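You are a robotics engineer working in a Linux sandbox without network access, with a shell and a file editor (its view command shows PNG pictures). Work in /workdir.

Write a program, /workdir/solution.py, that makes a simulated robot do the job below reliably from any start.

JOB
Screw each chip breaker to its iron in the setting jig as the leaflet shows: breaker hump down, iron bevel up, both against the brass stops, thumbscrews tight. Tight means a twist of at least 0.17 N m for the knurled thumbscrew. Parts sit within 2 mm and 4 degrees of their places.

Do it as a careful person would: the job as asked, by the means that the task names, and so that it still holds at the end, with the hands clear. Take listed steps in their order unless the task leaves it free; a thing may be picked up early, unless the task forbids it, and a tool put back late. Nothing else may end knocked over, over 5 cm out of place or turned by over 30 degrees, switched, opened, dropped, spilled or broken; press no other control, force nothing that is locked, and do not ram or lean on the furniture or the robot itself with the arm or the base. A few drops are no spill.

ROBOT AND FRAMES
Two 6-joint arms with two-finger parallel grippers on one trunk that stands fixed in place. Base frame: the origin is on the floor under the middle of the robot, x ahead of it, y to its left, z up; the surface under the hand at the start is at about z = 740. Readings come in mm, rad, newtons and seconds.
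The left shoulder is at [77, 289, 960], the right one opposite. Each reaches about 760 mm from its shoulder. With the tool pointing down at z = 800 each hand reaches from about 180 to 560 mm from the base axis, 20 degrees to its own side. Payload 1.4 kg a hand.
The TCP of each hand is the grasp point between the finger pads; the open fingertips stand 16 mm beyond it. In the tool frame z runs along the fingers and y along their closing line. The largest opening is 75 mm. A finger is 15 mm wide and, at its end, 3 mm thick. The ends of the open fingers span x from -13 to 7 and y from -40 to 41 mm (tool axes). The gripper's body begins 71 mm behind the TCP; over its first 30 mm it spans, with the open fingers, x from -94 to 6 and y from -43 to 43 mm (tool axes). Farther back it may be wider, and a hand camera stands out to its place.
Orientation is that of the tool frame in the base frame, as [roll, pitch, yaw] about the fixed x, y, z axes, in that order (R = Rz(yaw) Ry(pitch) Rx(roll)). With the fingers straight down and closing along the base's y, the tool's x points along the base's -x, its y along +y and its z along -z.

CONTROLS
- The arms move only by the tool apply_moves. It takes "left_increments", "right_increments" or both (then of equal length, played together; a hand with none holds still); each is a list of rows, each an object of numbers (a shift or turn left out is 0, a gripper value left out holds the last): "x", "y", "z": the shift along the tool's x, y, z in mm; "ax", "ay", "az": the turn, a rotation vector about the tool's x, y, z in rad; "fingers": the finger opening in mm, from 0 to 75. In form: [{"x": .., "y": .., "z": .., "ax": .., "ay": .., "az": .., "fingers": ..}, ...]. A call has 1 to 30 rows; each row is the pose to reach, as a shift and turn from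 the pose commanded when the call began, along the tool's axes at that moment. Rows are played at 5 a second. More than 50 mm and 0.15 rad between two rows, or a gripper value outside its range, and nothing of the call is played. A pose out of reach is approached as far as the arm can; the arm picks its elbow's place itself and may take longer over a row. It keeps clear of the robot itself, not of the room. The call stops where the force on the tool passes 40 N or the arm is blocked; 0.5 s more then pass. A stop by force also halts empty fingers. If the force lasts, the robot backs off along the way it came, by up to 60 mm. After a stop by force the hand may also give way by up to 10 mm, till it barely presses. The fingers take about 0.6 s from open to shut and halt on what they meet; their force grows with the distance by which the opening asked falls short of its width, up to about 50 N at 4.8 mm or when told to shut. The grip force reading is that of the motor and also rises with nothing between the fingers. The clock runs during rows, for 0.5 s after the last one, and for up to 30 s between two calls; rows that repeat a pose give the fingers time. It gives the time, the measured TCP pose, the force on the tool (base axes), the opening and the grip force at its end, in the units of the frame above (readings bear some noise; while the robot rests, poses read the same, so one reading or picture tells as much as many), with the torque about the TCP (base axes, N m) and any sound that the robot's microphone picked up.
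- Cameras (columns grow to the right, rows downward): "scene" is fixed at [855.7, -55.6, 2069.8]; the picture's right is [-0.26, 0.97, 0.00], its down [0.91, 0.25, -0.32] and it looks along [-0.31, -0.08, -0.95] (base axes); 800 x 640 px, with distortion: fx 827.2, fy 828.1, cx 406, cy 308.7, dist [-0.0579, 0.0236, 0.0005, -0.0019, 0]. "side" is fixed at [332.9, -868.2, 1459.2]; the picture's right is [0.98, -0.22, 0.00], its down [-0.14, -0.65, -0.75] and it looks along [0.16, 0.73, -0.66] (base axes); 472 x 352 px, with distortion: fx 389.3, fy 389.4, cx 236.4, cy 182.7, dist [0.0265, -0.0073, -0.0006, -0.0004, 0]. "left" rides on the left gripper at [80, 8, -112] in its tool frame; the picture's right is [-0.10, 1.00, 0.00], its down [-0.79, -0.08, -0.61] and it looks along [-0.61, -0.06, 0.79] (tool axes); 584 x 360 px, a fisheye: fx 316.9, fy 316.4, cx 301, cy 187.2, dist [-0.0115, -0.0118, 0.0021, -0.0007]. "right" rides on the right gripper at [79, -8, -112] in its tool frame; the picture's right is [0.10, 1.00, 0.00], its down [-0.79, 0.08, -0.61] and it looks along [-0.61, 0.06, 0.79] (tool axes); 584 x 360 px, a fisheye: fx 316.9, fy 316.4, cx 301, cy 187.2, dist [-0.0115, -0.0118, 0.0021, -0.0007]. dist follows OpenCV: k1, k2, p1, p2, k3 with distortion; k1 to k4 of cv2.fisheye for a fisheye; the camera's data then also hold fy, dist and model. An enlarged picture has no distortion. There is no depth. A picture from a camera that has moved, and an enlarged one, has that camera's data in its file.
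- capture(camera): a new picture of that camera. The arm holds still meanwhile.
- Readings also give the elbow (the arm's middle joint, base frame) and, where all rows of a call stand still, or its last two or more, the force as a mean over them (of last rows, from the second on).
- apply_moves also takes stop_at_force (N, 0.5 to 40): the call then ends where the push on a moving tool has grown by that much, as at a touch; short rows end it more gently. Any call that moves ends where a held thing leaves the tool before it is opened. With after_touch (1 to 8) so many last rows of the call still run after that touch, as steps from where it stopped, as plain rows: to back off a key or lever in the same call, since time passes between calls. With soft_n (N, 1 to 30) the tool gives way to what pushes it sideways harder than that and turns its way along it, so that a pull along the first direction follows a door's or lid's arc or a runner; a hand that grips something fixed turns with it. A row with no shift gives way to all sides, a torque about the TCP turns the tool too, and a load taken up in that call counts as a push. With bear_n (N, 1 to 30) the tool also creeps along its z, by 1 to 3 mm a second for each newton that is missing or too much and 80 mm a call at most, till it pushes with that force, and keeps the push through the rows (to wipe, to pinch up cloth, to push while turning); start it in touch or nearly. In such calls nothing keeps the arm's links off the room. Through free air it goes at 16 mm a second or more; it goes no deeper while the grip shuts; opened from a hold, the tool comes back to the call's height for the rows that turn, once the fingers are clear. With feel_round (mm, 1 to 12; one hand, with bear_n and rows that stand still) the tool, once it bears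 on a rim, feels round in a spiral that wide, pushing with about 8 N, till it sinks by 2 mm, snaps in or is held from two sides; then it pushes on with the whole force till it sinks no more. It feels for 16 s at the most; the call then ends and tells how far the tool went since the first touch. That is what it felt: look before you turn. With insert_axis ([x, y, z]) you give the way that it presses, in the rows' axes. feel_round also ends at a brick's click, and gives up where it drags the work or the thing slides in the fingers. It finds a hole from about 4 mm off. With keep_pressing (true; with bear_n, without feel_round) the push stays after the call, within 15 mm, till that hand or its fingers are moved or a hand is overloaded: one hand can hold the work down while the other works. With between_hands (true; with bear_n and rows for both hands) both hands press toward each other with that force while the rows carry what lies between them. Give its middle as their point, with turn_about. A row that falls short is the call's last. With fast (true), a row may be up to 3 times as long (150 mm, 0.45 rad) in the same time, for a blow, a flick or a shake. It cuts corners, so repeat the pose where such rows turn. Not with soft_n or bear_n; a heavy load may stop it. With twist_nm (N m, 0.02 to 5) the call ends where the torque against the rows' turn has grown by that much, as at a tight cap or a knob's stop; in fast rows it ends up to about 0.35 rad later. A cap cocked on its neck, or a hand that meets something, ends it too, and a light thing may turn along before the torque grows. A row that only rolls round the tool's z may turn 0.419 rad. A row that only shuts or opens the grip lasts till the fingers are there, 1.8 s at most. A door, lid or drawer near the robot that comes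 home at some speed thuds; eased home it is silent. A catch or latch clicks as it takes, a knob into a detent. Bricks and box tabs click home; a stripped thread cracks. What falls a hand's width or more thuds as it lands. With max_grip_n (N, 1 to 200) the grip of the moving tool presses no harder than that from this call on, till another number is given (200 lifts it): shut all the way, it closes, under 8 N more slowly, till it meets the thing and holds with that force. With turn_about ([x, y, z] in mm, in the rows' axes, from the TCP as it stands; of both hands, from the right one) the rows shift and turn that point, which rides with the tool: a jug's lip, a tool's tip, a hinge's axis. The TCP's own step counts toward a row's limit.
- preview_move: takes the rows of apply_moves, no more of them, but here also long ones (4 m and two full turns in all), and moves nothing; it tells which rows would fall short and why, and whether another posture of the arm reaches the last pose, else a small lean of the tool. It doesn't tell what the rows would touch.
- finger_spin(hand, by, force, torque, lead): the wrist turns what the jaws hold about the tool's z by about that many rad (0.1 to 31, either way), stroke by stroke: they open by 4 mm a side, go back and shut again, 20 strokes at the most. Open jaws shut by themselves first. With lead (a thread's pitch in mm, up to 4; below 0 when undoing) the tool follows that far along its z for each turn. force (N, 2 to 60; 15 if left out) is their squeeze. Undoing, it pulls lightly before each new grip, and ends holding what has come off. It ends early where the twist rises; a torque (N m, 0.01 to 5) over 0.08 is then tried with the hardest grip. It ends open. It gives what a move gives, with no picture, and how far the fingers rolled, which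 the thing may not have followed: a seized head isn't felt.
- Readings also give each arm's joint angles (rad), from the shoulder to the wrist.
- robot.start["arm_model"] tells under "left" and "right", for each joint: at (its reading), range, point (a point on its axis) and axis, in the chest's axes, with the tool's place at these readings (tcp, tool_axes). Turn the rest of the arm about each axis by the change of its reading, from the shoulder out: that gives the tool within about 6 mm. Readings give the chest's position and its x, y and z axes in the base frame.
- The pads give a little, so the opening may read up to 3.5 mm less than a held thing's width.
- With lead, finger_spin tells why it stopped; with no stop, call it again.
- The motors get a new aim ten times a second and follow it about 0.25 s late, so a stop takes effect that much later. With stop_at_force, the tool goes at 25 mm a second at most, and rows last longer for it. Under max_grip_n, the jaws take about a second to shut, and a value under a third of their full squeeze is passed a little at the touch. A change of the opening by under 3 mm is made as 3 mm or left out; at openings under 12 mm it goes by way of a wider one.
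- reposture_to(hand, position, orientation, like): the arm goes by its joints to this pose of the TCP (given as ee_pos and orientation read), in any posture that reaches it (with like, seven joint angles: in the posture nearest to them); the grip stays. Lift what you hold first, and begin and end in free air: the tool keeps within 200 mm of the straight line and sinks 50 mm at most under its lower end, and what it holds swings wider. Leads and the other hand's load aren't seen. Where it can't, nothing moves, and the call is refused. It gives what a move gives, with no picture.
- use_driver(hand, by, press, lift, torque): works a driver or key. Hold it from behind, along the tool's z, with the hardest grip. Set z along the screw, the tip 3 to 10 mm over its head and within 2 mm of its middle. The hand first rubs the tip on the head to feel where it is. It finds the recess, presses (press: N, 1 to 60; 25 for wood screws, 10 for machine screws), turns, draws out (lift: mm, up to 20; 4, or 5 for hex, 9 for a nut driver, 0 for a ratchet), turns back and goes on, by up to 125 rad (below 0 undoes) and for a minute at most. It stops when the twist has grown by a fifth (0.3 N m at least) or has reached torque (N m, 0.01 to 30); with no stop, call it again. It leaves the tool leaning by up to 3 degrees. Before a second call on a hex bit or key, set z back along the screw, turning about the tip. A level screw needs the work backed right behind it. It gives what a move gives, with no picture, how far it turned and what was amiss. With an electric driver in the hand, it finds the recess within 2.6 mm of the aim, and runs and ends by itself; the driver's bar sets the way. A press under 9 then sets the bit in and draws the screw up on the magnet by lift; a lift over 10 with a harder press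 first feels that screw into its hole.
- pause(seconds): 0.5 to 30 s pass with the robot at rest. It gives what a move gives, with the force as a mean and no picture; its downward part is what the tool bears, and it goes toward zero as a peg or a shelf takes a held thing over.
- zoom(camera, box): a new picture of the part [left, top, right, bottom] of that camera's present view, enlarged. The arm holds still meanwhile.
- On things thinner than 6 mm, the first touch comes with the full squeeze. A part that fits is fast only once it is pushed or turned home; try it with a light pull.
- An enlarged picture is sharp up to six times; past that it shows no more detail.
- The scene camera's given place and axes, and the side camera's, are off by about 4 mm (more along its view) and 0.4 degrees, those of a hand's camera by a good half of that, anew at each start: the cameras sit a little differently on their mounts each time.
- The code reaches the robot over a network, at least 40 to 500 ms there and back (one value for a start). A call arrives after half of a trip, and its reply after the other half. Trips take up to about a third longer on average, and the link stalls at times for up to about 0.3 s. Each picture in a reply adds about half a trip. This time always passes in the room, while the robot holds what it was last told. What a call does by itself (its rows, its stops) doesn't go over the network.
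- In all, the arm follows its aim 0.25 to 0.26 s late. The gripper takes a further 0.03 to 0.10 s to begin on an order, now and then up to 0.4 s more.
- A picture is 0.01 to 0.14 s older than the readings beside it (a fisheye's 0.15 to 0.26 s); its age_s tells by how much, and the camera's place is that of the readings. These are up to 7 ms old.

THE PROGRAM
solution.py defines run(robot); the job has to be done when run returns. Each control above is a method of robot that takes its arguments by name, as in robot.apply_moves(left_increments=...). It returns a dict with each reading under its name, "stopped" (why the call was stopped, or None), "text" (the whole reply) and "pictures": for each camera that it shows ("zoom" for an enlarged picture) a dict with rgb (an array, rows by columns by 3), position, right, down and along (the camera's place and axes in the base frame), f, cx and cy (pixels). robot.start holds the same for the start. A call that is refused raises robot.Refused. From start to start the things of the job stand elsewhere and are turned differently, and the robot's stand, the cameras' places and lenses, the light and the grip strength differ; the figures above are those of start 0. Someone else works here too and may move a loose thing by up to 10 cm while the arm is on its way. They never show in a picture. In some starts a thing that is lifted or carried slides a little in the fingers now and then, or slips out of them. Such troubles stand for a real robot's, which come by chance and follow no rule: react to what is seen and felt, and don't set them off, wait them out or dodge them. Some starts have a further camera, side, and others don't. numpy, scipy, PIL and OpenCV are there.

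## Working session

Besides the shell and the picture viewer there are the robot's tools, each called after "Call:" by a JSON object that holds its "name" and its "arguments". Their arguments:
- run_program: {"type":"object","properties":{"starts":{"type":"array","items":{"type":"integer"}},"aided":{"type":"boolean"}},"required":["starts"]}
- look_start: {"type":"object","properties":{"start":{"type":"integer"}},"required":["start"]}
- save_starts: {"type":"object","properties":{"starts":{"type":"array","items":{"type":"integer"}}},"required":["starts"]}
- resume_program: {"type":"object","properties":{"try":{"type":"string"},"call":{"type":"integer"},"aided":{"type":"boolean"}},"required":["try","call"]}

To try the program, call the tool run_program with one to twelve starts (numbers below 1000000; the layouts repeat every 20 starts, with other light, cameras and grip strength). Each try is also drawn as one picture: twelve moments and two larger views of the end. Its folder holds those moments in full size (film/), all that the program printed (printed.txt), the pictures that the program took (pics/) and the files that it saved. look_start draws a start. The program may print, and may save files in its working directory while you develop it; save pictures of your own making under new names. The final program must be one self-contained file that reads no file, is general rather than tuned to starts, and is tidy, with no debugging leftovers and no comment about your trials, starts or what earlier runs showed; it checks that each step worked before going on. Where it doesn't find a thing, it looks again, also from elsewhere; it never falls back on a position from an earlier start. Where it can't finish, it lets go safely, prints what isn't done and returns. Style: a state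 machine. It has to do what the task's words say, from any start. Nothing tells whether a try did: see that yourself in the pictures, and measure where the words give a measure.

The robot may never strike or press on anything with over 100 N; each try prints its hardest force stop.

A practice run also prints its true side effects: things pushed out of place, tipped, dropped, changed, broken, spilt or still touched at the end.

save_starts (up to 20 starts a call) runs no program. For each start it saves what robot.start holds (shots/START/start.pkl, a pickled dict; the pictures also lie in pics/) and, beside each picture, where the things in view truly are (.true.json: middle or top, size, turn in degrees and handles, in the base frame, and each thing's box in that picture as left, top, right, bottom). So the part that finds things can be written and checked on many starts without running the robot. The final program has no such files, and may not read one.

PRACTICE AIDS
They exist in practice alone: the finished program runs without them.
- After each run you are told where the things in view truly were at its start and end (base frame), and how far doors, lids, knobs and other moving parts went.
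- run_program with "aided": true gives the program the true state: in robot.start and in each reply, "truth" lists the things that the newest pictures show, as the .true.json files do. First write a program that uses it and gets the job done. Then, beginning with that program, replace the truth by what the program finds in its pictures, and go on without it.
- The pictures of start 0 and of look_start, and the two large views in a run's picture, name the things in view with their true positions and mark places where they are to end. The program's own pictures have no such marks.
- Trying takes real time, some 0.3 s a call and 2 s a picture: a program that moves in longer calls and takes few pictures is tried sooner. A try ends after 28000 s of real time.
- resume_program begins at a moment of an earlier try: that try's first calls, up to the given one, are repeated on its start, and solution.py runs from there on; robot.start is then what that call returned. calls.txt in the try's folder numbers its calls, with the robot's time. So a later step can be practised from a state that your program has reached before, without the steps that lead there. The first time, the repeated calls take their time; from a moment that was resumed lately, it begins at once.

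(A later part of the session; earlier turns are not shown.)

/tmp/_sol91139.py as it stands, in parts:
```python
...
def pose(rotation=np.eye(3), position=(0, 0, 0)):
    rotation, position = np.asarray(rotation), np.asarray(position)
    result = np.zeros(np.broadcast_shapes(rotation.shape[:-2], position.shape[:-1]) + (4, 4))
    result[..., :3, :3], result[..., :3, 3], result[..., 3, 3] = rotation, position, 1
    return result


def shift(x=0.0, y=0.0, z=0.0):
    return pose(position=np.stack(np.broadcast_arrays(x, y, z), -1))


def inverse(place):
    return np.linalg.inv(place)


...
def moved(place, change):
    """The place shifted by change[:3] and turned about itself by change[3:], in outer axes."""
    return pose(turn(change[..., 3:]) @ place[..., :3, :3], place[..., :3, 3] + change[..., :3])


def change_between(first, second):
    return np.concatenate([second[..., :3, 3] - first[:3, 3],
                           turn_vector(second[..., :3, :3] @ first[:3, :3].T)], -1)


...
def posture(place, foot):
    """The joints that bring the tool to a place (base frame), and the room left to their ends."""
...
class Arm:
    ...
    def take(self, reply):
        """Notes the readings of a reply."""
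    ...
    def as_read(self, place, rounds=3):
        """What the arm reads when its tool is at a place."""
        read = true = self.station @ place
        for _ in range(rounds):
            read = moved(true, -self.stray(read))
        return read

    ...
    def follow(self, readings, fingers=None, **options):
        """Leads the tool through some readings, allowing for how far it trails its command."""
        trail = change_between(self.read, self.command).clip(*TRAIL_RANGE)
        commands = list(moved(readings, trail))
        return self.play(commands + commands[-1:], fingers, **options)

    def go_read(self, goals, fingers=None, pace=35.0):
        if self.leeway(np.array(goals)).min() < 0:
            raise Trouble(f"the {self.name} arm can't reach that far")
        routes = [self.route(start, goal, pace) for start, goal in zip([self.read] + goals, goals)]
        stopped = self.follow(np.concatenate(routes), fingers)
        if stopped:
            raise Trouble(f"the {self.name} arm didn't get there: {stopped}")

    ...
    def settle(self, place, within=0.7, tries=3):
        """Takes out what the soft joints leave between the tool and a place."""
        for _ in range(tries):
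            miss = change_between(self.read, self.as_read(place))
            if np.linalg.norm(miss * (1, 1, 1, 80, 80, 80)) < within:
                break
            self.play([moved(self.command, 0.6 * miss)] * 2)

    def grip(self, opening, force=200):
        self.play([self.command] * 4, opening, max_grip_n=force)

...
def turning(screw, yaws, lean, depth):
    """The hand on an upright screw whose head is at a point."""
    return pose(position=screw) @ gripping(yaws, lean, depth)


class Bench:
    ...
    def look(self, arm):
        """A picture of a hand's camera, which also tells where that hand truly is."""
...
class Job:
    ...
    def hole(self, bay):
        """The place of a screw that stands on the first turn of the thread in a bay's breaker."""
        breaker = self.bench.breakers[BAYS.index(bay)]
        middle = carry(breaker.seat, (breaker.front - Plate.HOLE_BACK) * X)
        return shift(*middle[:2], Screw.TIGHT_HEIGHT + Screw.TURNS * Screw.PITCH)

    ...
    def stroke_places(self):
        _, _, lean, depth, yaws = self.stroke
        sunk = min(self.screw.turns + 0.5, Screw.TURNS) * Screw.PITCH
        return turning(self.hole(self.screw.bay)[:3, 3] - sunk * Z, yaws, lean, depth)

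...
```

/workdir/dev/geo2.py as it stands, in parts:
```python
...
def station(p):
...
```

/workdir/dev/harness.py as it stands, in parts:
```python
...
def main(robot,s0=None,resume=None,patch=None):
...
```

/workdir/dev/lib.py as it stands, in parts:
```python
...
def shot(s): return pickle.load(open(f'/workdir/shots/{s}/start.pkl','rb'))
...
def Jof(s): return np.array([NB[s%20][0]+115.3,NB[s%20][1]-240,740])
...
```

```bash
cd /workdir/dev; cat > tr.py <<'E'
from harness import *
import matplotlib
E
python3 -c "import matplotlib" 2>&1; cat > tr.py <<'E'
from harness import *
def calls(run,s):
    R=shot(s%20); cmd={}; out=[]
    def rd(r,h): return pose(Rotation.from_euler('xyz',r[h+'_orientation']).as_matrix(),r[h+'_ee_pos'])
    foot={h:np.add(R['chest position'],np.multiply(R['arm_model'][h]['point'][0],(1,1,0))) for h in('left','right')}
    L=load('/workdir/runs/'+run); last=None
    for n,k,d in L:
        if k!='call' or 'left_ee_pos' not in d[2]: continue
        r=d[2]
        if d[0]=='apply_moves':
            h='right' if 'right_increments' in d[1] else 'left'; rows=d[1][h+'_increments']
            if h not in cmd:
                cmd[h]=None
            if cmd[h] is not None:
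                P=cmd[h]@moved(np.eye(4),np.array([[row[x] for x in('x','y','z','ax','ay','az')] for row in rows]))
                q=posture(np.r_[cmd[h][None],P],foot[h]).joints
                out.append(dict(n=n,h=h,q=q,P=P,read=rd(r,h),qr=posture(rd(r,h),foot[h]).joints,qb=posture(rd(last,h),foot[h]).joints,stop=r['stopped'],foot=foot[h],grip=r[h+'_grip_width'],twist='twist_nm' in d[1],F=r[h+'_force']))
                cmd[h]=rd(r,h) if r['stopped'] else P[-1]
            else:
                cmd[h]=rd(last or R,h)@moved(np.eye(4),np.array([rows[-1][x] for x in('x','y','z','ax','ay','az')]))
        last=r
    return out
if __name__=='__main__':
  for run,s in(('023_start0',0),('023_start3',3)):
    C=[c for c in calls(run,s) if c['h']=='right' and not c['stop'] and not c['twist'] and c['n']<740]
    print(run,len(C))
    for j in range(6):
        A=[];b=[]
        for c in C:
            dq=np.diff(c['q'][:,j]); 
            # play operator: sign of recent movement
            run_=0; sg=0
            for d in dq[::-1]:
                if sg and d*sg<-1e-4: break
                if abs(d)>1e-4: sg=np.sign(d)
                run_+=d
            if abs(run_)<0.05: continue
            st=posture(c['read'],c['foot']); w=c['read'][:3,:3]@(-44,0,-100)+c['read'][:3,3]
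            load=dot(np.cross(w-st.points[j],-Z),st.axes[j])/300
            A.append([1,load,sg]); b.append(c['q'][-1,j]-c['qr'][j])
        A,b=np.array(A),np.array(b); x=np.linalg.lstsq(A,b,rcond=None)[0]
        print(j,len(b),(x*1000).round(1),'rms %.1f -> %.1f mrad'%(b.std()*1000,(b-A@x).std()*1000))
E
sed -i 's/load=dot/ld=dot/; s/\[1,load,sg\]/[1,ld,sg]/' tr.py; python3 tr.py
```

```text
Traceback (most recent call last):
  File "<string>", line 1, in <module>
    import matplotlib
ModuleNotFoundError: No module named 'matplotlib'
023_start0 432
0 37 [0.  0.  0.8] rms 1.8 -> 1.6 mrad
1 70 [-3.9  0.7  1.5] rms 5.6 -> 5.4 mrad
2 93 [ 24.9 -24.   -0.1] rms 10.6 -> 10.4 mrad
3 140 [ -2.1 -12.1   3.2] rms 8.5 -> 7.7 mrad
4 48 [ -1.7 -25.3   1.4] rms 3.3 -> 2.7 mrad
5 86 [5.1 0.  1.5] rms 8.6 -> 8.5 mrad
023_start3 218
0 28 [-0.8  0.   0.6] rms 2.2 -> 2.1 mrad
1 55 [-2.1 -0.8  2.5] rms 4.3 -> 3.5 mrad
2 32 [-3.   3.7  1.9] rms 6.2 -> 6.1 mrad
3 78 [  1.  -19.    3.9] rms 7.2 -> 6.1 mrad
4 22 [  0.5 -30.3   2.4] rms 4.2 -> 2.6 mrad
5 26 [-1.  -0.   3.3] rms 4.2 -> 2.7 mrad
```

```bash
cd /workdir/dev; cat > tr2.py <<'E'
from tr import *
run,s,a,b=sys.argv[1],int(sys.argv[2]),int(sys.argv[3]),int(sys.argv[4])
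for c in calls(run,s):
    if a<=c['n']<=b:
        print(c['n'],len(c['P']),'dq',((c['q'][-1]-c['q'][0])*1000).round(0),'trail',((c['q'][-1]-c['qr'])*1000).round(0),'read-cmd',(c['read'][:3,3]-c['P'][-1][:3,3]).round(1),'F',np.round(c['F']),'g%.0f'%c['grip'],'T' if c['twist'] else '', 'elb %.2f'%c['qr'][2])
E
python3 tr2.py 023_start0 0 736 750;  python3 tr2.py 023_start0 0 596 614
```

```text
737 5 dq [ -1.  38. -25. -17.  -2.   8.] trail [ -4.  12. -14.   1.  -1.  18.] read-cmd [-1.5  1.6  2.6] F [-6. -2.  0.] g35  elb 0.41
740 5 dq [ -1.  16.   0. -12.  -1.   1.] trail [ -4.  16. -24.   6.  -3.  18.] read-cmd [-2.4  1.8  1.8] F [-8. -2.  0.] g35  elb 0.42
743 2 dq [-0.  4. -8.  3. -1.  0.] trail [ -4.  19. -30.   8.  -4.  19.] read-cmd [-2.9  1.8  1.9] F [-6. -2.  0.] g35  elb 0.42
744 4 dq [-0.  0.  0.  0.  0. -0.] trail [ -3.  14. -22.  12.  -2.  13.] read-cmd [-0.8  1.8  1.7] F [8. 4. 2.] g22  elb 0.41
745 10 dq [  52. -311.  629. -649. -299.  994.] trail [ -2.  14. -10.  40.  -9.  30.] read-cmd [6.9 4.9 8. ] F [4. 2. 4.] g22 T elb 1.03
746 4 dq [ 0. -0.  0. -0.  0.  0.] trail [ -3.  15. -20.  27.  -6.  15.] read-cmd [0.9 2.8 3.6] F [-1. -0.  0.] g35  elb 1.04
747 10 dq [ -52.  323. -654.  680.  300. -995.] trail [  2.  45. -38.  49.  15.   7.] read-cmd [10.6  0.4 14.8] F [-4. -5. 12.] g35  elb 0.40
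748 2 dq [ 4. 15.  0. 10. 10. -7.] trail [  3.  38. -35.  36.  24.  11.] read-cmd [ 8.7 -2.7 10.8] F [ 6. -2. 13.] g35  elb 0.40
749 2 dq [ 2. -1.  6. -6.  9.  0.] trail [  4.  30. -15.  24.  33.  14.] read-cmd [10.3 -4.  11.2] F [ 6. -2. 13.] g35  elb 0.39
750 4 dq [0. 0. 0. 0. 0. 0.] trail [ 2. 25. -7. 33.  8. 24.] read-cmd [11.3  2.4 12.1] F [ 6. -0. 12.] g0  elb 0.38
596 2 dq [ 1.  1. -7.  6.  0.  2.] trail [-1. -5.  9. -7. -2. 25.] read-cmd [ 1.1  1.2 -0.1] F [-2.  0. -0.] g34  elb 0.89
597 2 dq [ 1.  2. -6.  7. -0.  2.] trail [  1.  -7.  20. -15.  -2.  21.] read-cmd [2.3 0.6 1.6] F [-7. -1.  1.] g34  elb 0.87
598 4 dq [0. 0. 0. 0. 0. 0.] trail [-1. -7. 17. -9. -1. 20.] read-cmd [2.5 1.4 1. ] F [5. 1. 1.] g21  elb 0.87
599 14 dq [  -4.  -51.  102. -298. -103. 1365.] trail [ -0.  -7.  18. -14.  -3.  24.] read-cmd [1.7 0.2 0.9] F [-1. -1.  0.] g21 T elb 0.97
600 4 dq [-0. -0.  0.  0.  0. -0.] trail [ -2.  -7.  16. -12.  -2.  17.] read-cmd [1.3 1.  0.7] F [ 0.  0. -0.] g35  elb 0.97
601 14 dq [    4.    49.   -96.   294.   107. -1371.] trail [ 1. -9. 18. -9. -5. 15.] read-cmd [2.4 1.  0.4] F [1. 1. 0.] g35  elb 0.88
602 2 dq [ 2. -0. -0.  3. -5. -2.] trail [ -0. -11.  24. -15.  -1.  17.] read-cmd [2.5 0.9 0.7] F [-4. -1. -1.] g35  elb 0.87
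603 4 dq [-0.  0. -0.  0. -0. -0.] trail [  1.  -9.  20. -10.  -2.  17.] read-cmd [2.8 0.6 0.5] F [-2. -1.  0.] g21  elb 0.87
604 14 dq [  -4.  -51.   99. -299. -103. 1370.] trail [-1. -7. 15. -8. -3. 19.] read-cmd [1.9 0.8 0.2] F [ 4. -0.  0.] g21 T elb 0.98
605 4 dq [-0. -0.  0. -0.  0. -0.] trail [-1. -8. 15. -8. -4. 21.] read-cmd [2.  0.6 0.1] F [-0.  0.  0.] g35  elb 0.98
606 14 dq [    3.    50.   -99.   298.   106. -1364.] trail [ -0.  -7.  17. -11.  -0.  19.] read-cmd [2.1 1.  1. ] F [-0.  0. -2.] g35  elb 0.88
607 2 dq [-0.  2. -0.  0. -1. -2.] trail [-0. -6. 12. -8. -1. 17.] read-cmd [1.5 0.7 0.2] F [2. 0. 1.] g35  elb 0.88
608 4 dq [0. 0. 0. 0. 0. 0.] trail [ 0. -7. 18. -9. -2. 17.] read-cmd [2.9 1.  1.1] F [-4. -1. -0.] g21  elb 0.88
609 14 dq [  -4.  -49.   98. -298. -105. 1366.] trail [ -1.  -7.  17. -10.  -5.  25.] read-cmd [2.5 0.8 1. ] F [-2. -1.  0.] g21 T elb 0.97
610 4 dq [-0.  0. -0.  0.  0.  0.] trail [ -1.  -8.  19. -11.  -5.  21.] read-cmd [2.4 0.9 0.9] F [0. 0. 1.] g35  elb 0.97
611 14 dq [    4.    48.   -94.   294.   105. -1364.] trail [  0.  -9.  19. -11.  -2.  19.] read-cmd [2.5 1.1 0.6] F [-4. -1.  0.] g35  elb 0.88
612 4 dq [-0.  0. -0.  0.  0. -0.] trail [ 1. -7. 13. -5. -3. 21.] read-cmd [2.6 1.1 0.2] F [-2. -2.  0.] g22  elb 0.88
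613 14 dq [  -4.  -47.   90. -290. -106. 1367.] trail [-2. -8. 13. -3. -4. 28.] read-cmd [ 2.8  1.  -0.2] F [ 3. -0. -2.] g22 T elb 0.97
614 4 dq [ 0.  0. -0.  0. -0.  0.] trail [-2. -8. 15. -4. -4. 20.] read-cmd [ 2.7  1.1 -0.2] F [-2. -0. -1.] g35  elb 0.97
```

```bash
cd /workdir; cat > solution.py <<'E'
import sys; sys.path.insert(0,'/workdir/dev')
from harness import *
def run(robot):
    arm=Arm(robot,'right'); arm.station=pose(position=(625.3,-130,740))
    def rep(tag,want):
        c=change_between(want,arm.read); print(tag,c[:3].round(1),(c[3:]/DEG).round(1),'q',((posture(arm.read,arm.foot).joints-posture(want,arm.foot).joints)*1000).round(0),'F',arm.force.round(0),'T',arm.torque.round(2))
    head=np.array([-82.,77,37.5+35]); lean=27*DEG; depth=(4.6-6*np.sin(lean))/np.cos(lean)
    def path(a,b,n): return arm.station@turning(head,np.linspace(a,b,n+1)*DEG,lean,depth)
    P=path(102,49,9); print(posture(P,arm.foot).joints.round(2)[[0,4,9]])
    arm.go_read([shift(x=-30,z=50)@P[0]]); arm.go_read([P[0]],pace=10); arm.settle(inverse(arm.station)@P[0]); rep('start',P[0])
    for n in (9,18,29):
        for a,b in ((102,49),(102,75)):
            m=int(round(n*(a-b)/53)); P=path(a,b,m)
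            arm.follow(P[1:]); rep(f'n{n} {a}->{b} fwd',P[-1]); arm.take(robot.pause(seconds=1)); rep('   +1s',P[-1])
            arm.follow(P[::-1][1:]); rep('   back',P[0]); arm.take(robot.pause(seconds=1)); rep('   +1s',P[0])
            arm.settle(inverse(arm.station)@P[0])
E
```

```text
(no output)
```

Call:
{"name": "run_program", "arguments": {"starts": [0]}}

```text
start 0: the program crashed; ended at 5 s after 1 calls; force stops 0; side effects: none; picture: runs/024_start0/film.png
truly, at the start (base frame, mm): narrow chip breaker middle [510.0, 110.0, 756.0], turned -90.0 degrees; narrow plane iron middle [600.0, -400.0, 757.0], turned -90.0 degrees; medium chip breaker middle [600.0, 110.0, 756.0], turned -90.0 degrees; medium plane iron middle [423.0, -404.0, 757.0], turned -93.0 degrees; wide chip breaker middle [420.0, 110.0, 756.0], turned -90.0 degrees; wide plane iron middle [510.0, -400.0, 757.0], turned -90.0 degrees; knurled thumbscrew middle [319.0, -194.0, 749.0], turned 173.0 degrees; knurled thumbscrew middle [384.0, -123.0, 749.0], turned -34.0 degrees; knurled thumbscrew middle [399.0, -283.0, 749.0], turned -156.0 degrees; plane knob middle [510.0, 320.0, 774.0], turned -90.0 degrees; plane frog middle [395.0, 382.0, 752.0], turned -90.0 degrees; knurled handle bolt middle [610.0, 315.0, 812.0], turned -90.0 degrees; plane handle middle [510.0, 406.0, 805.0], turned -90.0 degrees
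truly, at the end (base frame, mm): narrow chip breaker middle [510.0, 110.0, 756.0], turned -90.0 degrees; narrow plane iron middle [600.0, -400.0, 757.0], turned -90.0 degrees; medium chip breaker middle [600.0, 110.0, 756.0], turned -90.0 degrees; medium plane iron middle [423.0, -404.0, 757.0], turned -93.0 degrees; wide chip breaker middle [420.0, 110.0, 756.0], turned -90.0 degrees; wide plane iron middle [510.0, -400.0, 757.0], turned -90.0 degrees; knurled thumbscrew middle [319.0, -194.0, 749.0], turned 173.0 degrees; knurled thumbscrew middle [384.0, -123.0, 749.0], turned -34.0 degrees; knurled thumbscrew middle [399.0, -283.0, 749.0], turned -156.0 degrees; chip breaker leaflet middle [785.0, -230.0, 873.0], turned -79.0 degrees; plane knob middle [510.0, 320.0, 774.0], turned -90.0 degrees; plane frog middle [395.0, 382.0, 752.0], turned -90.0 degrees; knurled handle bolt middle [610.0, 315.0, 812.0], turned -90.0 degrees; plane handle middle [510.0, 406.0, 805.0], turned -90.0 degrees
[[ 0.4   1.36  0.    1.68  0.46 -1.36]
 [ 0.41  1.03  0.66  1.16  0.38 -0.9 ]
 [ 0.44  0.91  0.91  0.89  0.18 -0.37]]
Traceback (most recent call last):
  File "solution.py", line 10, in run
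    arm.go_read([shift(x=-30,z=50)@P[0]]); arm.go_read([P[0]],pace=10); arm.settle(inverse(arm.station)@P[0]); rep('start',P[0])
                                           ~~~~~~~~~~~^^^^^^^^^^^^^^^^
  File "/tmp/_sol91139.py", line 1146, in go_read
    raise Trouble(f"the {self.name} arm can't reach that far")
lib.Trouble: the right arm can't reach that far
```

```bash
cd /workdir; sed -i 's/head=np.array(\[-82.,77,37.5+35\])/head=np.array([-96.,71,37.5+30])/; s/shift(x=-30,z=50)@P\[0\]/shift(x=-60,y=-20,z=40)@P[0]/' solution.py; cd dev; python3 - <<'E'
from harness import *
foot=np.array([60,-300,960.]); S=pose(position=(625.3,-130,740)); lean=27*DEG; depth=(4.6-6*np.sin(lean))/np.cos(lean)
for head in ([-96.,71,67.5],[-92.,73,67.5],[-100,70,67.5]):
    print(posture(S@turning(np.array(head),np.array([102,75,49])*DEG,lean,depth),foot).joints.round(2))
E
```

```text
[[ 0.4   1.13  0.48  1.44  0.46 -1.36]
 [ 0.41  0.94  0.87  1.03  0.36 -0.84]
 [ 0.44  0.85  1.04  0.82  0.18 -0.37]]
[[ 0.4   1.17  0.4   1.48  0.46 -1.36]
 [ 0.41  0.96  0.83  1.05  0.36 -0.84]
 [ 0.44  0.87  1.01  0.83  0.18 -0.37]]
[[ 0.4   1.1   0.54  1.41  0.46 -1.36]
 [ 0.41  0.92  0.9   1.01  0.36 -0.84]
 [ 0.44  0.83  1.07  0.8   0.18 -0.37]]
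```

Call:
{"name": "run_program", "arguments": {"starts": [0]}}

```text
start 0: the program ran to its end; ended at 95 s after 38 calls; force stops 0; side effects: none; picture: runs/025_start0/film.png
truly, at the start (base frame, mm): narrow chip breaker middle [510.0, 110.0, 756.0], turned -90.0 degrees; narrow plane iron middle [600.0, -400.0, 757.0], turned -90.0 degrees; medium chip breaker middle [600.0, 110.0, 756.0], turned -90.0 degrees; medium plane iron middle [423.0, -404.0, 757.0], turned -93.0 degrees; wide chip breaker middle [420.0, 110.0, 756.0], turned -90.0 degrees; wide plane iron middle [510.0, -400.0, 757.0], turned -90.0 degrees; knurled thumbscrew middle [319.0, -194.0, 749.0], turned 173.0 degrees; knurled thumbscrew middle [384.0, -123.0, 749.0], turned -34.0 degrees; knurled thumbscrew middle [399.0, -283.0, 749.0], turned -156.0 degrees; plane knob middle [510.0, 320.0, 774.0], turned -90.0 degrees; plane frog middle [395.0, 382.0, 752.0], turned -90.0 degrees; knurled handle bolt middle [610.0, 315.0, 812.0], turned -90.0 degrees; plane handle middle [510.0, 406.0, 805.0], turned -90.0 degrees
truly, at the end (base frame, mm): narrow chip breaker middle [510.0, 110.0, 756.0], turned -90.0 degrees; narrow plane iron middle [600.0, -400.0, 757.0], turned -90.0 degrees; medium chip breaker middle [600.0, 110.0, 756.0], turned -90.0 degrees; medium plane iron middle [423.0, -404.0, 757.0], turned -93.0 degrees; wide chip breaker middle [420.0, 110.0, 756.0], turned -90.0 degrees; wide plane iron middle [510.0, -400.0, 757.0], turned -90.0 degrees; knurled thumbscrew middle [319.0, -194.0, 749.0], turned 173.0 degrees; knurled thumbscrew middle [384.0, -123.0, 749.0], turned -34.0 degrees; knurled thumbscrew middle [399.0, -283.0, 749.0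], turned -156.0 degrees; chip breaker leaflet middle [785.0, -230.0, 873.0], turned -79.0 degrees; plane knob middle [510.0, 320.0, 774.0], turned -90.0 degrees; plane frog middle [395.0, 382.0, 752.0], turned -90.0 degrees; knurled handle bolt middle [610.0, 315.0, 812.0], turned -90.0 degrees; plane handle middle [510.0, 406.0, 805.0], turned -90.0 degrees
-0.7  0.5 -1. ] [0.1 0.5 0.1] q [ -0.   7. -10.  11.   6.  -0.] F [-2. -1. -0.] T [0.04 0.   0.  ]
   back [-0.  -0.1 -0.4] [-0.1 -0.3 -0.2] q [  1. -10.  21. -17.  -3.   5.] F [-5. -1. -1.] T [-0.01  0.01 -0.01]
   +1s [0.5 0.3 0.2] [-0.  -0.5 -0.3] q [  1. -13.  25. -22.  -4.   7.] F [-6. -1. -0.] T [ 0.02 -0.05 -0.04]
n9 102->75 fwd [-1.   0.  -1.2] [0.1 0.5 0.1] q [-1.  6. -7.  9.  6. -1.] F [ 7.  4. -2.] T [0.   0.01 0.06]
   +1s [-1.1 -0.1 -1.5] [0.1 0.5 0.1] q [-1.  6. -5.  7.  6. -1.] F [ 4.  2. -0.] T [-0.01  0.03  0.01]
   back [-0.3 -0.7 -0.3] [-0.1 -0.4 -0.2] q [  0. -16.  32. -23.  -5.   3.] F [-6. -2. -0.] T [-0.02 -0.05  0.01]
   +1s [-0.1 -0.7 -0.2] [-0.1 -0.4 -0.2] q [  0. -15.  29. -21.  -5.   3.] F [-6. -2. -1.] T [-0.06 -0.02 -0.03]
n18 102->49 fwd [-1.1 -0.4 -1.6] [-0.1  0.3  0.7] q [ -1.   4.  -2.   6.   6. -12.] F [ 4.  2. -0.] T [-0.02  0.04  0.03]
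   +1s [-1.2 -0.4 -1.6] [-0.1  0.3  0.7] q [ -1.   4.  -1.   6.   6. -11.] F [ 2.  1. -0.] T [0.01 0.01 0.01]
   back [ 0.2 -0.1  0.3] [-0.1 -0.3 -0.4] q [  1. -12.  21. -18.  -4.   7.] F [5. 2. 1.] T [ 0.01 -0.02 -0.03]
   +1s [ 0.1 -0.2  0.2] [-0.1 -0.2 -0.3] q [  1.  -9.  16. -13.  -3.   6.] F [ 5.  2. -0.] T [ 0.   -0.01 -0.01]
n18 102->75 fwd [-0.3  0.   0.3] [0.3 0.3 0.2] q [-2.  2. -5.  6.  8. -4.] F [ 9.  3. -1.] T [0.02 0.04 0.03]
   +1s [-0.1  0.1  0.2] [0.3 0.3 0.2] q [-2.  3. -7.  7.  8. -4.] F [-2. -1. -1.] T [0.05 0.01 0.03]
   back [1.4 0.4 0.9] [-0.2 -0.6 -0.4] q [  2.  -9.  14. -17.  -8.   9.] F [-8. -2. -0.] T [-0.02 -0.08 -0.02]
   +1s [1.5 0.4 1. ] [-0.2 -0.7 -0.4] q [  2. -12.  20. -22.  -8.  10.] F [-5. -2. -0.] T [ 0.03 -0.01  0.01]
n29 102->49 fwd [-0.6 -0.3 -1.3] [0.2 0.2 0.3] q [-2.  2.  2. -1.  7. -5.] F [ 8.  4. -1.] T [-0.02  0.06  0.02]
   +1s [-1.1 -0.5 -1.7] [0.1 0.3 0.3] q [-2.  1.  4.  0.  6. -5.] F [3. 0. 0.] T [-0.02  0.01  0.04]
   back [1.3 0.5 1.6] [-0.2 -0.4 -0.4] q [ 2. -4.  1. -6. -7. 10.] F [-7. -3. -0.] T [ 0.02 -0.05 -0.04]
   +1s [1.4 0.5 1.7] [-0.2 -0.4 -0.4] q [ 2. -3. -1. -5. -7. 10.] F [-7. -2. -1.] T [ 0.   -0.03 -0.01]
n29 102->75 fwd [-0.5 -0.6 -1.3] [0.2 0.5 0.2] q [-3.  6. -7.  8.  9. -4.] F [ 4.  1. -1.] T [0.02 0.04 0.03]
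   +1s [-0.5 -0.6 -1.3] [0.2 0.5 0.2] q [-3.  6. -7.  8.  9. -4.] F [ 4.  2. -0.] T [ 0.   -0.01  0.03]
   back [1.  0.6 2.1] [-0.3 -0.7 -0.4] q [  3. -15.  21. -20. -10.  11.] F [6. 2. 1.] T [-0.01  0.04  0.  ]
   +1s [0.7 0.6 1.7] [-0.3 -0.6 -0.4] q [  4. -14.  19. -18. -10.  10.] F [1. 1. 1.] T [0.01 0.02 0.  ]
```

```bash
cd /workdir; cat > solution.py <<'E'
import sys; sys.path.insert(0,'/workdir/dev')
from harness import *
def patch(job,R):
    def turn_screw():
        screw, arm, hands = job.screw, job.stroke.arm, job.stroke_places(); B=job.bench
        J=Jof(0)
        def tr(): return [ (np.array(x['centre'])-J).round(1).tolist()+[x['yaw'],x['tilt']] for x in R.truth if 'screw' in x['name'] and abs(x['centre'][1]+50)<20]
        reads=arm.as_read(hands); B.look(arm); arm.settle(hands[0],within=1.0,tries=2)
        reads=arm.as_read(hands)
        arm.grip(0); print('grip',arm.opening,tr())
        for i in range(1,len(hands)):
            arm.follow(reads[i:i+1]); m=change_between(reads[i],arm.read)[:3].round(1)
            print(i,'miss',m,'F',arm.force.round(0),tr())
        B.look(arm); print('true miss',change_between(hands[-1],arm.place)[:3].round(1))
        arm.grip(35)
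        return None
    job.turn_screw=turn_screw
def run(robot): main(robot,0,('023_start0',730),patch)
E
```

```text
(no output)
```

Call:
{"name": "resume_program", "arguments": {"try": "023_start0", "call": 730, "aided": true}}

```text
start 0: the program crashed; ended at 1513 s after 0 calls; force stops 0; side effects: none; picture: runs/026_start0/film.png
truly, at the start (base frame, mm): narrow chip breaker middle [510.0, 110.0, 756.0], turned -90.0 degrees; narrow plane iron middle [600.0, -400.0, 757.0], turned -90.0 degrees; medium chip breaker middle [600.0, 110.0, 756.0], turned -90.0 degrees; medium plane iron middle [423.0, -404.0, 757.0], turned -93.0 degrees; wide chip breaker middle [420.0, 110.0, 756.0], turned -90.0 degrees; wide plane iron middle [510.0, -400.0, 757.0], turned -90.0 degrees; knurled thumbscrew middle [319.0, -194.0, 749.0], turned 173.0 degrees; knurled thumbscrew middle [384.0, -123.0, 749.0], turned -34.0 degrees; knurled thumbscrew middle [399.0, -283.0, 749.0], turned -156.0 degrees; plane knob middle [510.0, 320.0, 774.0], turned -90.0 degrees; plane frog middle [395.0, 382.0, 752.0], turned -90.0 degrees; knurled handle bolt middle [610.0, 315.0, 812.0], turned -90.0 degrees; plane handle middle [510.0, 406.0, 805.0], turned -90.0 degrees
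truly, at the end (base frame, mm): narrow chip breaker middle [566.0, -50.0, 764.0], turned -180.0 degrees; narrow plane iron middle [546.0, -50.0, 768.0], turned -180.0 degrees; medium chip breaker middle [565.0, -130.0, 764.0], turned -180.0 degrees; medium plane iron middle [541.0, -130.0, 768.0], turned -180.0 degrees; wide chip breaker middle [566.0, -218.0, 764.0], turned -179.0 degrees; wide plane iron middle [536.0, -218.0, 768.0], turned -180.0 degrees; knurled thumbscrew middle [550.0, -130.0, 771.0], turned 75.0 degrees; knurled thumbscrew middle [550.0, -218.0, 771.0], turned -123.0 degrees; knurled thumbscrew middle [550.0, -50.0, 774.0], turned -78.0 degrees; plane frog middle [395.0, 382.0, 752.0], turned -90.0 degrees; chip breaker leaflet middle [785.0, -230.0, 873.0], turned -79.0 degrees; steel knob ring middle [385.0, 510.0, 744.0], turned -90.0 degrees; plane handle middle [510.0, 406.0, 805.0], turned -90.0 degrees; knurled handle bolt middle [610.0, 315.0, 812.0], turned -90.0 degrees; plane knob middle [510.0, 320.0, 774.0], turned -90.0 degrees; grey plane body middle [510.0, 640.0, 776.0], turned -90.0 degrees
Traceback (most recent call last):
  File "solution.py", line 18, in run
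    def run(robot): main(robot,0,('023_start0',730),patch)
                    ~~~~^^^^^^^^^^^^^^^^^^^^^^^^^^^^^^^^^^
  File "/workdir/dev/harness.py", line 83, in main
    try: job.run()
         ~~~~~~~^^
  File "/tmp/_sol91139.py", line 1448, in run
    state = state()
  File "/workdir/dev/harness.py", line 75, in g
    if name in('choose','reach_screw','carry','set_down','grasp'): R.put('snap',snapshot(job,name))
                                                                                ~~~~~~~~^^^^^^^^^^
  File "/workdir/dev/harness.py", line 96, in snapshot
    p.dump([{k:v for k,v in o.__dict__.items() if k not in skip} if hasattr(o,'__dict__') and o is not job.robot else None for o in O]); return dict(state=state,data=f.getvalue())
    ~~~~~~^^^^^^^^^^^^^^^^^^^^^^^^^^^^^^^^^^^^^^^^^^^^^^^^^^^^^^^^^^^^^^^^^^^^^^^^^^^^^^^^^^^^^^^^^^^^^^^^^^^^^^^^^^^^^^^^^^^^^^^^^^^^^
AttributeError: Can't get local object 'patch.<locals>.turn_screw'
```

```bash
cd /workdir; sed -i "s/if k not in skip}/if k not in skip and not callable(v)}/" dev/harness.py
```

```text
(no output)
```

Call:
{"name": "resume_program", "arguments": {"try": "023_start0", "call": 730, "aided": true}}

```text
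start 0: the program ran to its end; ended at 1552 s after 26 calls; force stops 0; side effects: none; picture: runs/027_start0/film.png
truly, at the start (base frame, mm): narrow chip breaker middle [510.0, 110.0, 756.0], turned -90.0 degrees; narrow plane iron middle [600.0, -400.0, 757.0], turned -90.0 degrees; medium chip breaker middle [600.0, 110.0, 756.0], turned -90.0 degrees; medium plane iron middle [423.0, -404.0, 757.0], turned -93.0 degrees; wide chip breaker middle [420.0, 110.0, 756.0], turned -90.0 degrees; wide plane iron middle [510.0, -400.0, 757.0], turned -90.0 degrees; knurled thumbscrew middle [319.0, -194.0, 749.0], turned 173.0 degrees; knurled thumbscrew middle [384.0, -123.0, 749.0], turned -34.0 degrees; knurled thumbscrew middle [399.0, -283.0, 749.0], turned -156.0 degrees; plane knob middle [510.0, 320.0, 774.0], turned -90.0 degrees; plane frog middle [395.0, 382.0, 752.0], turned -90.0 degrees; knurled handle bolt middle [610.0, 315.0, 812.0], turned -90.0 degrees; plane handle middle [510.0, 406.0, 805.0], turned -90.0 degrees
truly, at the end (base frame, mm): narrow chip breaker middle [566.0, -50.0, 764.0], turned 180.0 degrees; narrow plane iron middle [546.0, -50.0, 768.0], turned -180.0 degrees; medium chip breaker middle [565.0, -130.0, 764.0], turned -180.0 degrees; medium plane iron middle [541.0, -130.0, 768.0], turned -180.0 degrees; wide chip breaker middle [566.0, -218.0, 764.0], turned -179.0 degrees; wide plane iron middle [536.0, -218.0, 768.0], turned -180.0 degrees; knurled thumbscrew middle [550.0, -130.0, 771.0], turned 75.0 degrees; knurled thumbscrew middle [550.0, -218.0, 771.0], turned -123.0 degrees; knurled thumbscrew middle [550.0, -50.0, 774.0], turned -131.0 degrees; chip breaker leaflet middle [785.0, -230.0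, 873.0], turned -79.0 degrees; plane frog middle [395.0, 382.0, 752.0], turned -90.0 degrees; steel knob ring middle [385.0, 510.0, 744.0], turned -90.0 degrees; plane handle middle [510.0, 406.0, 805.0], turned -90.0 degrees; plane knob middle [510.0, 320.0, 774.0], turned -90.0 degrees; knurled handle bolt middle [610.0, 315.0, 812.0], turned -90.0 degrees; grey plane body middle [510.0, 640.0, 776.0], turned -90.0 degrees
grip 21.5 [[-76.3, 80.0, 34.0, -78.0, 0]]
1 miss [-0.7 -0.3 -0.9] F [8. 2. 3.] [[-76.3, 80.0, 35.0, -84.0, 1]]
2 miss [-1.3 -0.4 -0.9] F [3. 2. 1.] [[-75.3, 80.0, 34.0, -90.0, 0]]
3 miss [-1.2 -0.1  0.3] F [ 7.  3. -3.] [[-75.3, 80.0, 35.0, -96.0, 0]]
4 miss [-1.4 -0.1 -1.1] F [ 4.  2. -0.] [[-75.3, 80.0, 34.0, -102.0, 0]]
5 miss [-1.5 -0.1 -0.7] F [ 6.  3. -2.] [[-75.3, 80.0, 34.0, -108.0, 0]]
6 miss [-1.4  0.2 -0.4] F [ 6.  3. -3.] [[-75.3, 80.0, 35.0, -114.0, 0]]
7 miss [-1.7 -0.2 -0.3] F [ 6.  2. -3.] [[-75.3, 80.0, 35.0, -120.0, 0]]
8 miss [-1.9  0.2 -0.1] F [-0.  0. -3.] [[-75.3, 80.0, 35.0, -126.0, 0]]
9 miss [-2.   0.1  0.2] F [ 0.  0. -4.] [[-76.3, 80.0, 36.0, -131.0, 0]]
true miss [-0.  -1.2  0.5]
troubles 0 moves 34 seated 6 tight 2 t 1552
```

```bash
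cd /workdir; cat > solution.py <<'E'
import sys; sys.path.insert(0,'/workdir/dev')
from harness import *
def patch(job,R):
    def turn_screw():
        screw, arm, hands = job.screw, job.stroke.arm, job.stroke_places(); B=job.bench
        J=Jof(0)
        def tr(): return [ (np.array(x['centre'])-J).round(1).tolist()+[x['yaw'],x['tilt']] for x in R.truth if 'screw' in x['name'] and abs(x['centre'][1]+50)<20]
        _,_,lean,depth,yaws=job.stroke; B.look(arm)
        for n,part in ((27,1),(18,1),(13,1),(9,2/9),(9,4/9),(9,6/9),(9,1),(9,1)):
            hands=turning(job.hole(screw.bay)[:3,3]-1*Z,np.linspace(yaws[0],yaws[-1],n+1)[:int(round(n*part))+1],lean,depth)
            arm.settle(hands[0],within=1.0,tries=2)
            reads=arm.as_read(hands)
            arm.grip(0); g=arm.opening
            arm.follow(reads[1:],twist_nm=0.3); m=change_between(reads[-1],arm.read)[:3].round(1)
            print(n,'%.2f g%.1f'%(part,g),'miss',m,'F',arm.force.round(0),tr())
            arm.grip(35)
            if abs(m).max()>5: break
            arm.follow(reads[::-1]); print('   back',change_between(reads[0],arm.read)[:3].round(1),tr())
        return None
    job.turn_screw=turn_screw
def run(robot): main(robot,0,('023_start0',730),patch)
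E
```

```text
(no output)
```

Call:
{"name": "resume_program", "arguments": {"try": "023_start0", "call": 730, "aided": true}}

```text
start 0: the program ran to its end; ended at 1580 s after 29 calls; force stops 0; side effects: cb iron0 is still touched; picture: runs/028_start0/film.png
truly, at the start (base frame, mm): narrow chip breaker middle [510.0, 110.0, 756.0], turned -90.0 degrees; narrow plane iron middle [600.0, -400.0, 757.0], turned -90.0 degrees; medium chip breaker middle [600.0, 110.0, 756.0], turned -90.0 degrees; medium plane iron middle [423.0, -404.0, 757.0], turned -93.0 degrees; wide chip breaker middle [420.0, 110.0, 756.0], turned -90.0 degrees; wide plane iron middle [510.0, -400.0, 757.0], turned -90.0 degrees; knurled thumbscrew middle [319.0, -194.0, 749.0], turned 173.0 degrees; knurled thumbscrew middle [384.0, -123.0, 749.0], turned -34.0 degrees; knurled thumbscrew middle [399.0, -283.0, 749.0], turned -156.0 degrees; plane knob middle [510.0, 320.0, 774.0], turned -90.0 degrees; plane frog middle [395.0, 382.0, 752.0], turned -90.0 degrees; knurled handle bolt middle [610.0, 315.0, 812.0], turned -90.0 degrees; plane handle middle [510.0, 406.0, 805.0], turned -90.0 degrees
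truly, at the end (base frame, mm): narrow chip breaker middle [576.0, -52.0, 773.0], turned 163.0 degrees; narrow plane iron middle [556.0, -47.0, 776.0], turned 165.0 degrees; medium chip breaker middle [565.0, -130.0, 764.0], turned -180.0 degrees; medium plane iron middle [541.0, -130.0, 768.0], turned -180.0 degrees; wide chip breaker middle [566.0, -218.0, 764.0], turned -179.0 degrees; wide plane iron middle [536.0, -218.0, 768.0], turned -180.0 degrees; knurled thumbscrew middle [550.0, -130.0, 771.0], turned 75.0 degrees; knurled thumbscrew middle [550.0, -218.0, 771.0], turned -123.0 degrees; knurled thumbscrew middle [560.0, -48.0, 782.0], turned 123.0 degrees; chip breaker leaflet middle [785.0, -230.0, 873.0], turned -79.0 degrees; plane frog middle [395.0, 382.0, 752.0], turned -90.0 degrees; steel knob ring middle [385.0, 510.0, 744.0], turned -90.0 degrees; plane handle middle [510.0, 406.0, 805.0], turned -90.0 degrees; plane knob middle [510.0, 320.0, 774.0], turned -90.0 degrees; knurled handle bolt middle [610.0, 315.0, 812.0], turned -90.0 degrees; grey plane body middle [510.0, 640.0, 776.0], turned -90.0 degrees
27 1.00 g21.5 miss [-1.5  0.  -0.7] F [2. 2. 2.] [[-75.3, 80.0, 34.0, -131.0, 0]]
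   back [ 0.7 -0.6 -0.2] [[-75.3, 80.0, 34.0, -131.0, 0]]
18 1.00 g21.2 miss [-3.1 -1.4 -0.4] F [ 9.  3. -3.] [[-77.3, 79.0, 36.0, 176.0, 1]]
   back [-0.9  0.5 -0.5] [[-77.3, 80.0, 35.0, 176.0, 1]]
13 1.00 g21.2 miss [7.2 2.8 4.3] F [4. 2. 0.] [[-65.3, 82.0, 43.0, 123.0, 4]]
troubles 0 moves 34 seated 6 tight 2 t 1579
```

```bash
cd /workdir; python3 - <<'E'
s=open('solution.py').read()
s=s.replace("for n,part in ((27,1),(18,1),(13,1),(9,2/9),(9,4/9),(9,6/9),(9,1),(9,1)):","for n,part,dz in ((27,1,4),(18,1,4),(13,1,6),(13,1,4),(9,1,6),(9,1,4),(13,1,2)):")
s=s.replace("arm.follow(reads[1:],twist_nm=0.3);","arm.follow(np.r_[shift(z=-dz)@reads[[0,0]],shift(z=-dz)@reads[1:],reads[-1:]],twist_nm=0.3);")
s=s.replace("print(n,'%.2f","print(n,dz,'%.2f")
open('solution.py','w').write(s)
E
```

```text
(no output)
```

Call:
{"name": "resume_program", "arguments": {"try": "023_start0", "call": 730, "aided": true}}

```text
start 0: the program ran to its end; ended at 1613 s after 38 calls; force stops 0; side effects: none; picture: runs/029_start0/film.png
truly, at the start (base frame, mm): narrow chip breaker middle [510.0, 110.0, 756.0], turned -90.0 degrees; narrow plane iron middle [600.0, -400.0, 757.0], turned -90.0 degrees; medium chip breaker middle [600.0, 110.0, 756.0], turned -90.0 degrees; medium plane iron middle [423.0, -404.0, 757.0], turned -93.0 degrees; wide chip breaker middle [420.0, 110.0, 756.0], turned -90.0 degrees; wide plane iron middle [510.0, -400.0, 757.0], turned -90.0 degrees; knurled thumbscrew middle [319.0, -194.0, 749.0], turned 173.0 degrees; knurled thumbscrew middle [384.0, -123.0, 749.0], turned -34.0 degrees; knurled thumbscrew middle [399.0, -283.0, 749.0], turned -156.0 degrees; plane knob middle [510.0, 320.0, 774.0], turned -90.0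 degrees; plane frog middle [395.0, 382.0, 752.0], turned -90.0 degrees; knurled handle bolt middle [610.0, 315.0, 812.0], turned -90.0 degrees; plane handle middle [510.0, 406.0, 805.0], turned -90.0 degrees
truly, at the end (base frame, mm): narrow chip breaker middle [580.0, -49.0, 774.0], turned 167.0 degrees; narrow plane iron middle [559.0, -45.0, 776.0], turned 167.0 degrees; medium chip breaker middle [565.0, -130.0, 764.0], turned -180.0 degrees; medium plane iron middle [541.0, -130.0, 768.0], turned -180.0 degrees; wide chip breaker middle [566.0, -218.0, 764.0], turned -179.0 degrees; wide plane iron middle [536.0, -218.0, 768.0], turned -180.0 degrees; knurled thumbscrew middle [550.0, -130.0, 771.0], turned 75.0 degrees; knurled thumbscrew middle [550.0, -218.0, 771.0], turned -123.0 degrees; knurled thumbscrew middle [564.0, -46.0, 782.0], turned 18.0 degrees; chip breaker leaflet middle [785.0, -230.0, 873.0], turned -79.0 degrees; plane frog middle [395.0, 382.0, 752.0], turned -90.0 degrees; steel knob ring middle [385.0, 510.0, 744.0], turned -90.0 degrees; plane handle middle [510.0, 406.0, 805.0], turned -90.0 degrees; plane knob middle [510.0, 320.0, 774.0], turned -90.0 degrees; knurled handle bolt middle [610.0, 315.0, 812.0], turned -90.0 degrees; grey plane body middle [510.0, 640.0, 776.0], turned -90.0 degrees
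27 4 1.00 g21.5 miss [-1.1  0.2 -1.5] F [ 2.  1. -2.] [[-75.3, 80.0, 34.0, -131.0, 0]]
   back [1.  0.6 1. ] [[-75.3, 80.0, 34.0, -131.0, 0]]
18 4 1.00 g21.2 miss [-1.2 -0.3 -1.1] F [ 1.  0. -2.] [[-75.3, 80.0, 34.0, 177.0, 0]]
   back [0.4 0.3 2.4] [[-75.3, 80.0, 34.0, 177.0, 0]]
13 6 1.00 g20.9 miss [-1.2  0.1 -0.9] F [ 1.  0. -0.] [[-75.3, 80.0, 34.0, 125.0, 0]]
   back [1.9 2.1 1.5] [[-75.3, 80.0, 34.0, 125.0, 0]]
13 4 1.00 g21.2 miss [-1.8 -0.8 -1.3] F [ 2.  2. -2.] [[-75.3, 80.0, 34.0, 71.0, 0]]
   back [0.7 1.  2.2] [[-75.3, 80.0, 34.0, 71.0, 0]]
9 6 1.00 g21.5 miss [9.9 3.  7.1] F [6. 2. 0.] [[-61.3, 84.0, 42.0, 18.0, 4]]
troubles 0 moves 34 seated 6 tight 2 t 1613
```

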